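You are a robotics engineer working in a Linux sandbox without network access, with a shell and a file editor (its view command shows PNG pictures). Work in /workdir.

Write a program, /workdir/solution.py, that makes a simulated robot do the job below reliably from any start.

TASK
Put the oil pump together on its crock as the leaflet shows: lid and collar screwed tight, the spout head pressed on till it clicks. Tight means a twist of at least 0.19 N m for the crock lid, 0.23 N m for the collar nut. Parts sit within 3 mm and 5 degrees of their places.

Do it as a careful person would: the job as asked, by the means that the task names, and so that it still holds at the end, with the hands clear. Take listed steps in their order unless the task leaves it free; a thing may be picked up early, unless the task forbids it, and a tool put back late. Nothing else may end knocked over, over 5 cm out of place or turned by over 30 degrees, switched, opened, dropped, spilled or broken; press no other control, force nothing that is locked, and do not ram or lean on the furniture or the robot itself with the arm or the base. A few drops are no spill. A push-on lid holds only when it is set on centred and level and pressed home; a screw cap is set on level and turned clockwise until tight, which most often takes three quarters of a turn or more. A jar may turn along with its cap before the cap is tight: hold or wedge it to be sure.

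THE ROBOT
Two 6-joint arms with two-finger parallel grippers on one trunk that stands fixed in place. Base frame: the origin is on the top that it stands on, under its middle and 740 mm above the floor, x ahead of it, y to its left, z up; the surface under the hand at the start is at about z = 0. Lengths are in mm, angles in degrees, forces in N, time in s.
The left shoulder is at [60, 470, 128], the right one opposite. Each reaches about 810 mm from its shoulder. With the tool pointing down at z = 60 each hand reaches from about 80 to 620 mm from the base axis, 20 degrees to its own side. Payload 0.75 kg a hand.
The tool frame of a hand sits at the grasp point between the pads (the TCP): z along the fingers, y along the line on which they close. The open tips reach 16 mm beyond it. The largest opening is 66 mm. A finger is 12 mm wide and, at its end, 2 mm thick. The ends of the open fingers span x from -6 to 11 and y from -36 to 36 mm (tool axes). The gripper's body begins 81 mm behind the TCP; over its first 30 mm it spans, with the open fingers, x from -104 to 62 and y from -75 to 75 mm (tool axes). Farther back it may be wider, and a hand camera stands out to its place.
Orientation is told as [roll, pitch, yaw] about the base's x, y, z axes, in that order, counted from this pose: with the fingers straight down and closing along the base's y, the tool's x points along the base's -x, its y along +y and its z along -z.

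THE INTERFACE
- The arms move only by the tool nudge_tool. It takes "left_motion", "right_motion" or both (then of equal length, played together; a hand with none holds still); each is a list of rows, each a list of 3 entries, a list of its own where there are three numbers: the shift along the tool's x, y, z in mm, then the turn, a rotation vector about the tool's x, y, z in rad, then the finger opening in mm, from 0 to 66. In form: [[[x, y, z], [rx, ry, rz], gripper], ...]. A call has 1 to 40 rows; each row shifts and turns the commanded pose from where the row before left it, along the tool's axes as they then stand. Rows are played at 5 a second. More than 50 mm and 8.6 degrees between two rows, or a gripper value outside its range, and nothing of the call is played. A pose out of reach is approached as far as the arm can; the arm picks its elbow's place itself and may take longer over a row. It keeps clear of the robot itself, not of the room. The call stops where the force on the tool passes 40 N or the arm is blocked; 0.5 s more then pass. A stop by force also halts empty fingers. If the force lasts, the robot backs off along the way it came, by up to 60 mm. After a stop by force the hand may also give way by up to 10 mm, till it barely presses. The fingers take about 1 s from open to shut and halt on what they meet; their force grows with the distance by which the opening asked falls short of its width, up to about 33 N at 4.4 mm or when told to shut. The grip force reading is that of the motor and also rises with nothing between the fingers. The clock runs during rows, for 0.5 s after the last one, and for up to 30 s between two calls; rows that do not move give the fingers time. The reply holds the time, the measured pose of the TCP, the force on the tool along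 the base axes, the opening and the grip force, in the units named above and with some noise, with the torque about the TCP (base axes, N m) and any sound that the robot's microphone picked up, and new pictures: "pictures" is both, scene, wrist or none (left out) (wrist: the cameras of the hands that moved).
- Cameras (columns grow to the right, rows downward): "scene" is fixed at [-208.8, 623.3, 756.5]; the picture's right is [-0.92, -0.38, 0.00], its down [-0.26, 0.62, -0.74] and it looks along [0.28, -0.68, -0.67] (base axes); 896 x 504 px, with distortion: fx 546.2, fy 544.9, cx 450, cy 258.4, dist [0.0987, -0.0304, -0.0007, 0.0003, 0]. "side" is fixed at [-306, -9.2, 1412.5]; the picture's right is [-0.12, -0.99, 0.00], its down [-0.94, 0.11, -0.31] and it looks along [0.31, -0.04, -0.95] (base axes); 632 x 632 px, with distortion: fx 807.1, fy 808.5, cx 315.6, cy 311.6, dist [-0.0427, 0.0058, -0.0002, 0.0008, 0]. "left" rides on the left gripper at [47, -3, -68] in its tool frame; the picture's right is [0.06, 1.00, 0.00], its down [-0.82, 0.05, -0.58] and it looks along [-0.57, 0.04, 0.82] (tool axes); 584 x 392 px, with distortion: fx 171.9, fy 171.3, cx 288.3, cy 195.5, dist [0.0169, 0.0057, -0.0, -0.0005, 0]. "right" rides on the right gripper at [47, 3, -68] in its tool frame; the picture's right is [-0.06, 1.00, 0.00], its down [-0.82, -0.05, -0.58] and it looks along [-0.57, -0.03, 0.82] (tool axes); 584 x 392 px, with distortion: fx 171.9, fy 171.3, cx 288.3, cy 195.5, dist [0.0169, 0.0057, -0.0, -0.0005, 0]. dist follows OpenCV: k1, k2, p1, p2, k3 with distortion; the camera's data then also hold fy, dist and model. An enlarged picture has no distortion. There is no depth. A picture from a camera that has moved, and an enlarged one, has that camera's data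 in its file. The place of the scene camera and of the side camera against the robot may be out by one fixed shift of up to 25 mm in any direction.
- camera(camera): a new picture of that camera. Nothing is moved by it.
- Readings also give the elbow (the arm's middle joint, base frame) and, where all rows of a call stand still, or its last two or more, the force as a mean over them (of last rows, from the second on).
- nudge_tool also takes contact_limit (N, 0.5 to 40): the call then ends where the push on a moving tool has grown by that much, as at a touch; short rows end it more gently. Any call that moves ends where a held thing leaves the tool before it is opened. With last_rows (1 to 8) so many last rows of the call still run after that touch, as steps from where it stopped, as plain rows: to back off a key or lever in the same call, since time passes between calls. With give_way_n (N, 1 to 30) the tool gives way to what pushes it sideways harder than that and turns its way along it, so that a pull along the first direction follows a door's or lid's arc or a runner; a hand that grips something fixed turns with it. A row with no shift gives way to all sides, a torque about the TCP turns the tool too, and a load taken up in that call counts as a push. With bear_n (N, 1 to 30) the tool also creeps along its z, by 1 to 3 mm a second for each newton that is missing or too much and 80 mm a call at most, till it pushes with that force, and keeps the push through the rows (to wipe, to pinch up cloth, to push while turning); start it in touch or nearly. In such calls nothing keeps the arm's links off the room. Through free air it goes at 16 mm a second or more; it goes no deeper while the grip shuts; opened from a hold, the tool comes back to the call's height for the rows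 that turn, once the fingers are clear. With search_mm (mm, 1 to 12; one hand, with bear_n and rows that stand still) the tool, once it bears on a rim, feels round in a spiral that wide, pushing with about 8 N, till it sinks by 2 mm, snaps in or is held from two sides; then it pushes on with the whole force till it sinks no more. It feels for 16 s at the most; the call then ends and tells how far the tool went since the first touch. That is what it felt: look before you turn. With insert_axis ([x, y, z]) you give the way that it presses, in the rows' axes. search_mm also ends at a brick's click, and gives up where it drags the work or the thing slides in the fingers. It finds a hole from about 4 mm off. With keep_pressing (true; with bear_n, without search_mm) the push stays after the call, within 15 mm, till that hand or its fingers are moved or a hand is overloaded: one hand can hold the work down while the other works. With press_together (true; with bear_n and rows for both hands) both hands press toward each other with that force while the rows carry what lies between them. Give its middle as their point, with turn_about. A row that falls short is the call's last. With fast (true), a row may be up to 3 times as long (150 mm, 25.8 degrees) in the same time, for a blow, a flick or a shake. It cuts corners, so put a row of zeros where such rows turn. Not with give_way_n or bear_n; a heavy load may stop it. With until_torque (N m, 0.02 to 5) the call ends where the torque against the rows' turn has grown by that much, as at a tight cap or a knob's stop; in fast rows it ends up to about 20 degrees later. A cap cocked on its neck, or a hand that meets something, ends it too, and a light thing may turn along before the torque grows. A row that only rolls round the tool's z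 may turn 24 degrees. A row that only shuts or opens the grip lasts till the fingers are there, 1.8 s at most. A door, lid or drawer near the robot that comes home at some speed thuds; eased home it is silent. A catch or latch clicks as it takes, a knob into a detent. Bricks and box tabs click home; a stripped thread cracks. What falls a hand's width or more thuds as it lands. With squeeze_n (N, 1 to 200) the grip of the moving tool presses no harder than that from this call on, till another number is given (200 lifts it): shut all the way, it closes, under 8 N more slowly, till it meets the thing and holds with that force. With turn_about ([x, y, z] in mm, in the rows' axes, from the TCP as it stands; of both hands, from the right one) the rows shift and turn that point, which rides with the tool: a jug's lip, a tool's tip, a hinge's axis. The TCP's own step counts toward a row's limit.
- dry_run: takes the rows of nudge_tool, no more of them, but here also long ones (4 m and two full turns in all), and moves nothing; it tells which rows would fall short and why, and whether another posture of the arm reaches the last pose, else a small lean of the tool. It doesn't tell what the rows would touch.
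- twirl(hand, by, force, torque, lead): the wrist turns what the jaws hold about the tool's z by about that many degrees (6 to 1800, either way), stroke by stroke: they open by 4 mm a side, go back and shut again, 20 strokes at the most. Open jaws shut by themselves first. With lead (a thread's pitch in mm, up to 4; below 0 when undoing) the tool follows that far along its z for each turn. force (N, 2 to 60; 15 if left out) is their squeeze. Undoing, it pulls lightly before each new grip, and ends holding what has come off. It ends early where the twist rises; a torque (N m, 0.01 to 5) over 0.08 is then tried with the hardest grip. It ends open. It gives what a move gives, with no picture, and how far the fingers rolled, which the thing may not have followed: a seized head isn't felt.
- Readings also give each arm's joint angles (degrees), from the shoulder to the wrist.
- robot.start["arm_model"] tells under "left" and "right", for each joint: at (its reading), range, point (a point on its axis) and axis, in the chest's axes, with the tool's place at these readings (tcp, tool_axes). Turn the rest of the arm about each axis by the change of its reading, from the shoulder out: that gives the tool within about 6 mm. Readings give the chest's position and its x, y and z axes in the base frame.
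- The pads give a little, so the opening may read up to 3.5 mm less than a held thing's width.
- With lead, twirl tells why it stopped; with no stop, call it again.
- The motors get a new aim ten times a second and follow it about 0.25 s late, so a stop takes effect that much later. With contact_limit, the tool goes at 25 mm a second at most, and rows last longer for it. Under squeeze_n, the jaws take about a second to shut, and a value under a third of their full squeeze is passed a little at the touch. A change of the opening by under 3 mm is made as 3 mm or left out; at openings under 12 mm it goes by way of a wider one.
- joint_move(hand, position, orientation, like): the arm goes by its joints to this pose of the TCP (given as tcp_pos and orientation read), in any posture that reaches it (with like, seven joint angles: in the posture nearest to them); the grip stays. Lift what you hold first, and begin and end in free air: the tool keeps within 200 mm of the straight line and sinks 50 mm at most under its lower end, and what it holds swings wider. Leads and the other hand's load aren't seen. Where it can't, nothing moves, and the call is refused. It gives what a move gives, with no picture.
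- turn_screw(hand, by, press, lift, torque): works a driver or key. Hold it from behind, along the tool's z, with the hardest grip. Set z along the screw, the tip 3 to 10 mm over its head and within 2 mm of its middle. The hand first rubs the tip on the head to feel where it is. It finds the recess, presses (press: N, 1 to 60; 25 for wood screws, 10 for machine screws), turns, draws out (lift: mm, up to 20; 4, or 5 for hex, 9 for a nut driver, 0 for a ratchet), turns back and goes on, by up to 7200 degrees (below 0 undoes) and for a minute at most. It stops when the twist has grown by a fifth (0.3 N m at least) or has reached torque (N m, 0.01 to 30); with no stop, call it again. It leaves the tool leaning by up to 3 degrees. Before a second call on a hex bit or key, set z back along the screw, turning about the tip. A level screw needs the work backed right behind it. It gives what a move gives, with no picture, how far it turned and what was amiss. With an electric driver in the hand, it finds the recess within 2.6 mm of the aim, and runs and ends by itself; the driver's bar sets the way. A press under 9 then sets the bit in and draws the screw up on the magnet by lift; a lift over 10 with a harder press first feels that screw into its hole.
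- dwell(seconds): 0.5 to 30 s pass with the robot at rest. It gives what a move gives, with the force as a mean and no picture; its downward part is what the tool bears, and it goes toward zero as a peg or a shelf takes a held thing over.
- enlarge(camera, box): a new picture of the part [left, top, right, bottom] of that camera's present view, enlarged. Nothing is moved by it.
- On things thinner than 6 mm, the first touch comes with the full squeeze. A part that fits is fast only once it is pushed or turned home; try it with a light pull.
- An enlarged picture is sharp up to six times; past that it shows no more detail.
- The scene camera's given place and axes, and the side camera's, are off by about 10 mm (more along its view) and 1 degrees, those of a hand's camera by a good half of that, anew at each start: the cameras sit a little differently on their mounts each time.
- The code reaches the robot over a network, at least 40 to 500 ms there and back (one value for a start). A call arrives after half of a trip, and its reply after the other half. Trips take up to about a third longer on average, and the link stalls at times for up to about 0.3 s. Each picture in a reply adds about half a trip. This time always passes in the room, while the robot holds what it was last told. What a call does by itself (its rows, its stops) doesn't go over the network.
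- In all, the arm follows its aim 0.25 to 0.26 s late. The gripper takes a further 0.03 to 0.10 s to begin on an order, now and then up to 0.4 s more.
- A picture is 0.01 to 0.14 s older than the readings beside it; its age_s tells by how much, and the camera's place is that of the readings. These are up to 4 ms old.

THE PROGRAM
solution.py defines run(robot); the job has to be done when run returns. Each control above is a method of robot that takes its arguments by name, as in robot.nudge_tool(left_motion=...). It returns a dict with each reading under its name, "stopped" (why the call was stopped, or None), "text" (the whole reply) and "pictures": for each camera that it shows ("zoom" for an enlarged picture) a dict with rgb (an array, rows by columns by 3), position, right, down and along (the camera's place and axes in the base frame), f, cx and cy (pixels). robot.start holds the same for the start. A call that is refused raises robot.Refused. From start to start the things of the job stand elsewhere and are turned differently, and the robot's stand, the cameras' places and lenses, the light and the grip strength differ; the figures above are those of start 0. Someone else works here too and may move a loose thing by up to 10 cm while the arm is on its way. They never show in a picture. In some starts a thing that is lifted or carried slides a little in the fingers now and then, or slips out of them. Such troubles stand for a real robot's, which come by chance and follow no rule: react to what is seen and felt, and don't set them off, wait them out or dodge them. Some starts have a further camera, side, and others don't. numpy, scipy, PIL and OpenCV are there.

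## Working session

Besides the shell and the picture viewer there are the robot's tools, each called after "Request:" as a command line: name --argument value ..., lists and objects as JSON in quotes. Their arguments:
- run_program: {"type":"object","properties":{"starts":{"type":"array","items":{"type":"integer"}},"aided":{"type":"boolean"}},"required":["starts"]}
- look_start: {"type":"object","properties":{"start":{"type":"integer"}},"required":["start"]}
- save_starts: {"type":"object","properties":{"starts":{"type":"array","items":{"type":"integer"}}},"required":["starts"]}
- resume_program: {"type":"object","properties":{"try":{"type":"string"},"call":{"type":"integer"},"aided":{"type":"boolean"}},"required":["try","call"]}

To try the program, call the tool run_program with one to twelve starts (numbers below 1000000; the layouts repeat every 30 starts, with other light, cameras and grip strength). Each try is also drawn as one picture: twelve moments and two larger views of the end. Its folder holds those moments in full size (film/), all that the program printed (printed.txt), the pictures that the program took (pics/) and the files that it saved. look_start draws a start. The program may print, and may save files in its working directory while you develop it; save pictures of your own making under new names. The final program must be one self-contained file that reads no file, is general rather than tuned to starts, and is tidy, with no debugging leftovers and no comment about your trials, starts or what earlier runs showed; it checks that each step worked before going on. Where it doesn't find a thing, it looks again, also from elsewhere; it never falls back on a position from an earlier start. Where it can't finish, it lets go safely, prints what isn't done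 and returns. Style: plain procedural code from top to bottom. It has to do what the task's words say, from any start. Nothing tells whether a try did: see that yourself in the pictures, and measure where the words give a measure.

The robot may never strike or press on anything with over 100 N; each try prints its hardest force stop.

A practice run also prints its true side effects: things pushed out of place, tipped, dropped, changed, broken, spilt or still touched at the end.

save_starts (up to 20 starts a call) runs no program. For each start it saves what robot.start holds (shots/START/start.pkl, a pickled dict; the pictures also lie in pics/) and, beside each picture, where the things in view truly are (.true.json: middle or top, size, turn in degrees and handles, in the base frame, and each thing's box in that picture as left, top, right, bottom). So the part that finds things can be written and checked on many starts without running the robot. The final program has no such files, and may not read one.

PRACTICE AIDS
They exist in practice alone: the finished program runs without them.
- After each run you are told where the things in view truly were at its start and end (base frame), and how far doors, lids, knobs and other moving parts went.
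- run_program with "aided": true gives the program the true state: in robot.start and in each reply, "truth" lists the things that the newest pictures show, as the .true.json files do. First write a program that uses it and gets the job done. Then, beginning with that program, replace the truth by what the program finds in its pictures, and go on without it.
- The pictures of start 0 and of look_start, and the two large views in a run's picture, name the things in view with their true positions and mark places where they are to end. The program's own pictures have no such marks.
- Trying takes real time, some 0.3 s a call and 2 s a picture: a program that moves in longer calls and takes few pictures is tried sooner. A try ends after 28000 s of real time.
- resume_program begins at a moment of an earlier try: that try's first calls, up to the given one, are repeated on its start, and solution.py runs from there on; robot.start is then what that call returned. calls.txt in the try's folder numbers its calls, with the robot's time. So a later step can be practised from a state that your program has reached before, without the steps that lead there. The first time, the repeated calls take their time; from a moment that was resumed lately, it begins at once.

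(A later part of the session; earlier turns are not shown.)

View /workdir/runs/051_start339/film.png

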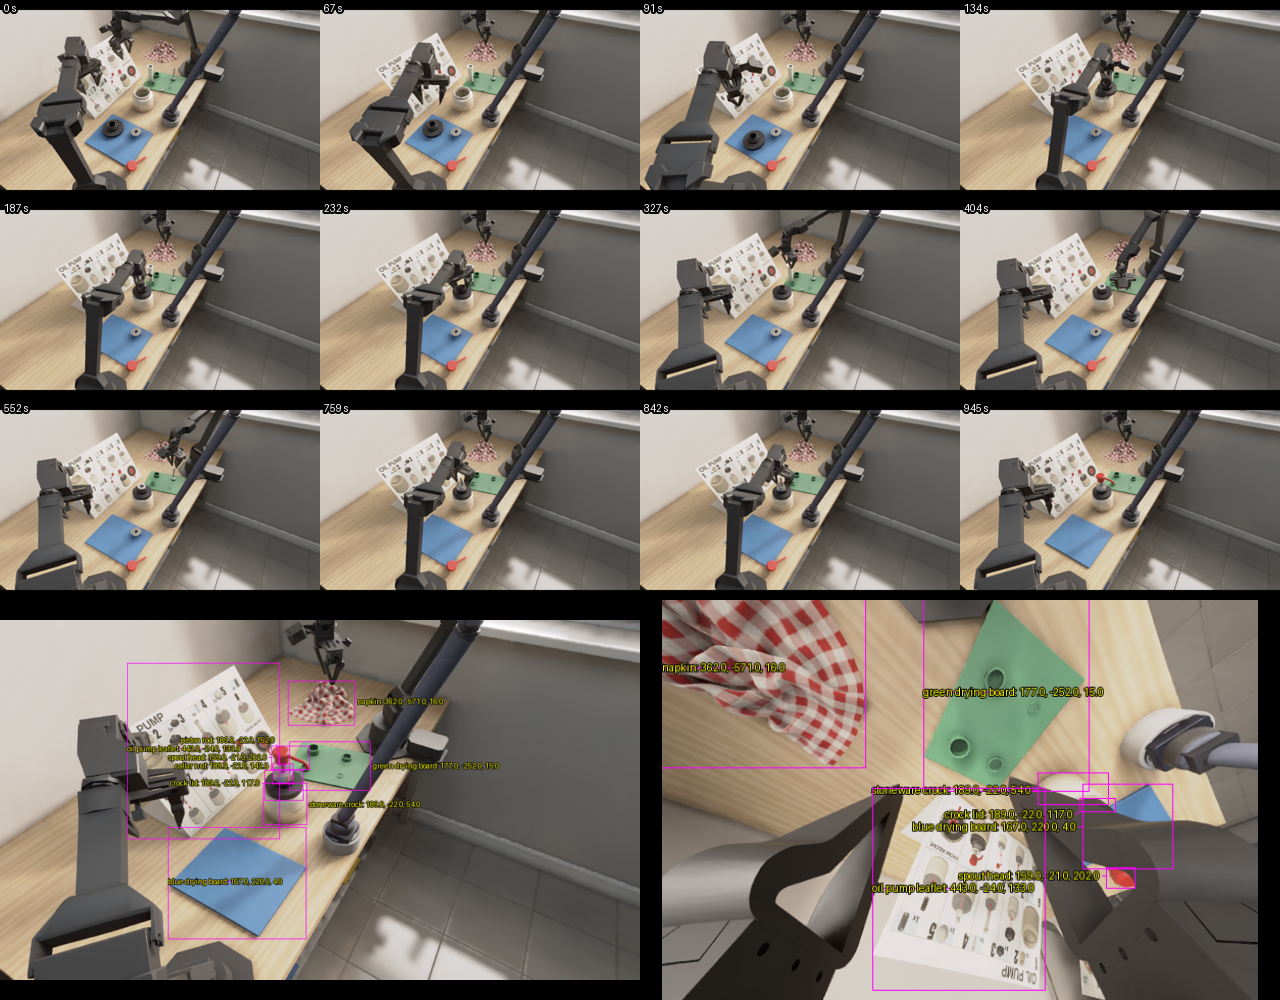

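```bash
cd /workdir && ls runs/051_start339 runs/051_start339/film; ls runs/051_start339/pics | grep png | sed -n '22,36p' | tr '\n' ' '; echo; ls runs/051_start337/pics | grep png | tail -16 | tr '\n' ' '; cmp solution.py final_051.py && echo same
```

```text
runs/051_start339:
calls.txt
film
film.png
pics
printed.txt
solution.py

runs/051_start339/film:
00_0s.png
01_67s.png
02_91s.png
03_134s.png
04_187s.png
05_232s.png
06_327s.png
07_404s.png
08_552s.png
09_759s.png
10_842s.png
11_945s.png
032_zoom.png 035_zoom.png 036_zoom.png 038_zoom.png 039_zoom.png 043_zoom.png 046_zoom.png 049_zoom.png 054_zoom.png 057_zoom.png 060_zoom.png 063_zoom.png 066_zoom.png 090_zoom.png 103_zoom.png 
437_zoom.png 440_zoom.png 463_zoom.png 469_zoom.png 510_zoom.png 613_zoom.png 615_zoom.png 618_zoom.png 622_zoom.png 624_zoom.png 626_zoom.png 628_zoom.png 631_zoom.png 651_zoom.png 656_zoom.png 674_zoom.png same
```

```bash
cd /workdir && cmp solution.py final_051.py && echo same && wc -l solution.py && ls runs | grep '^051' && echo ---- && cat runs/051_start337/printed.txt | head -80 && echo ---- && for d in runs/051_start*; do echo "== $d"; tail -n 4 $d/printed.txt; done
```

```text
same
1914 solution.py
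051_start337
051_start338
051_start339
051_start340
051_start341
051_start342
051_start343
051_start344
051_start345
051_start346
051_start347
051_start348
----
Mishap: the spout is no longer where it was.
The pump is put together.
----
== runs/051_start337
Mishap: the spout is no longer where it was.
The pump is put together.
== runs/051_start338
The pump is put together.
== runs/051_start339
Mishap: the lid is no longer where it was.
The pump is put together.
== runs/051_start340
The pump is put together.
== runs/051_start341
The pump is put together.
== runs/051_start342
The pump is put together.
== runs/051_start343
The pump is put together.
== runs/051_start344
The pump is put together.
== runs/051_start345
The pump is put together.
== runs/051_start346
The pump is put together.
== runs/051_start347
The pump is put together.
== runs/051_start348
The pump is put together.
```

View /workdir/runs/051_start337/film.png

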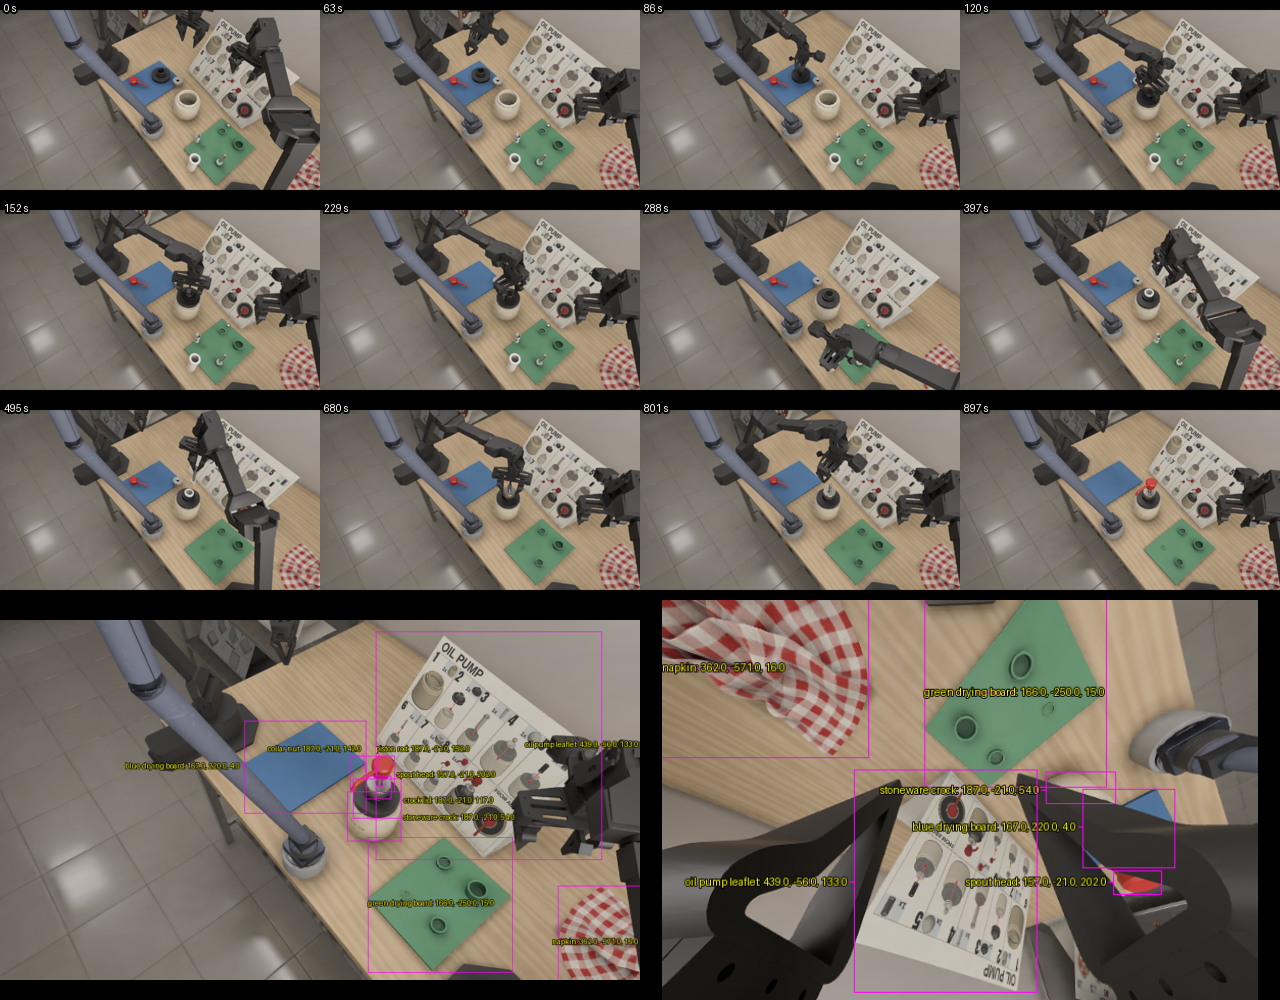

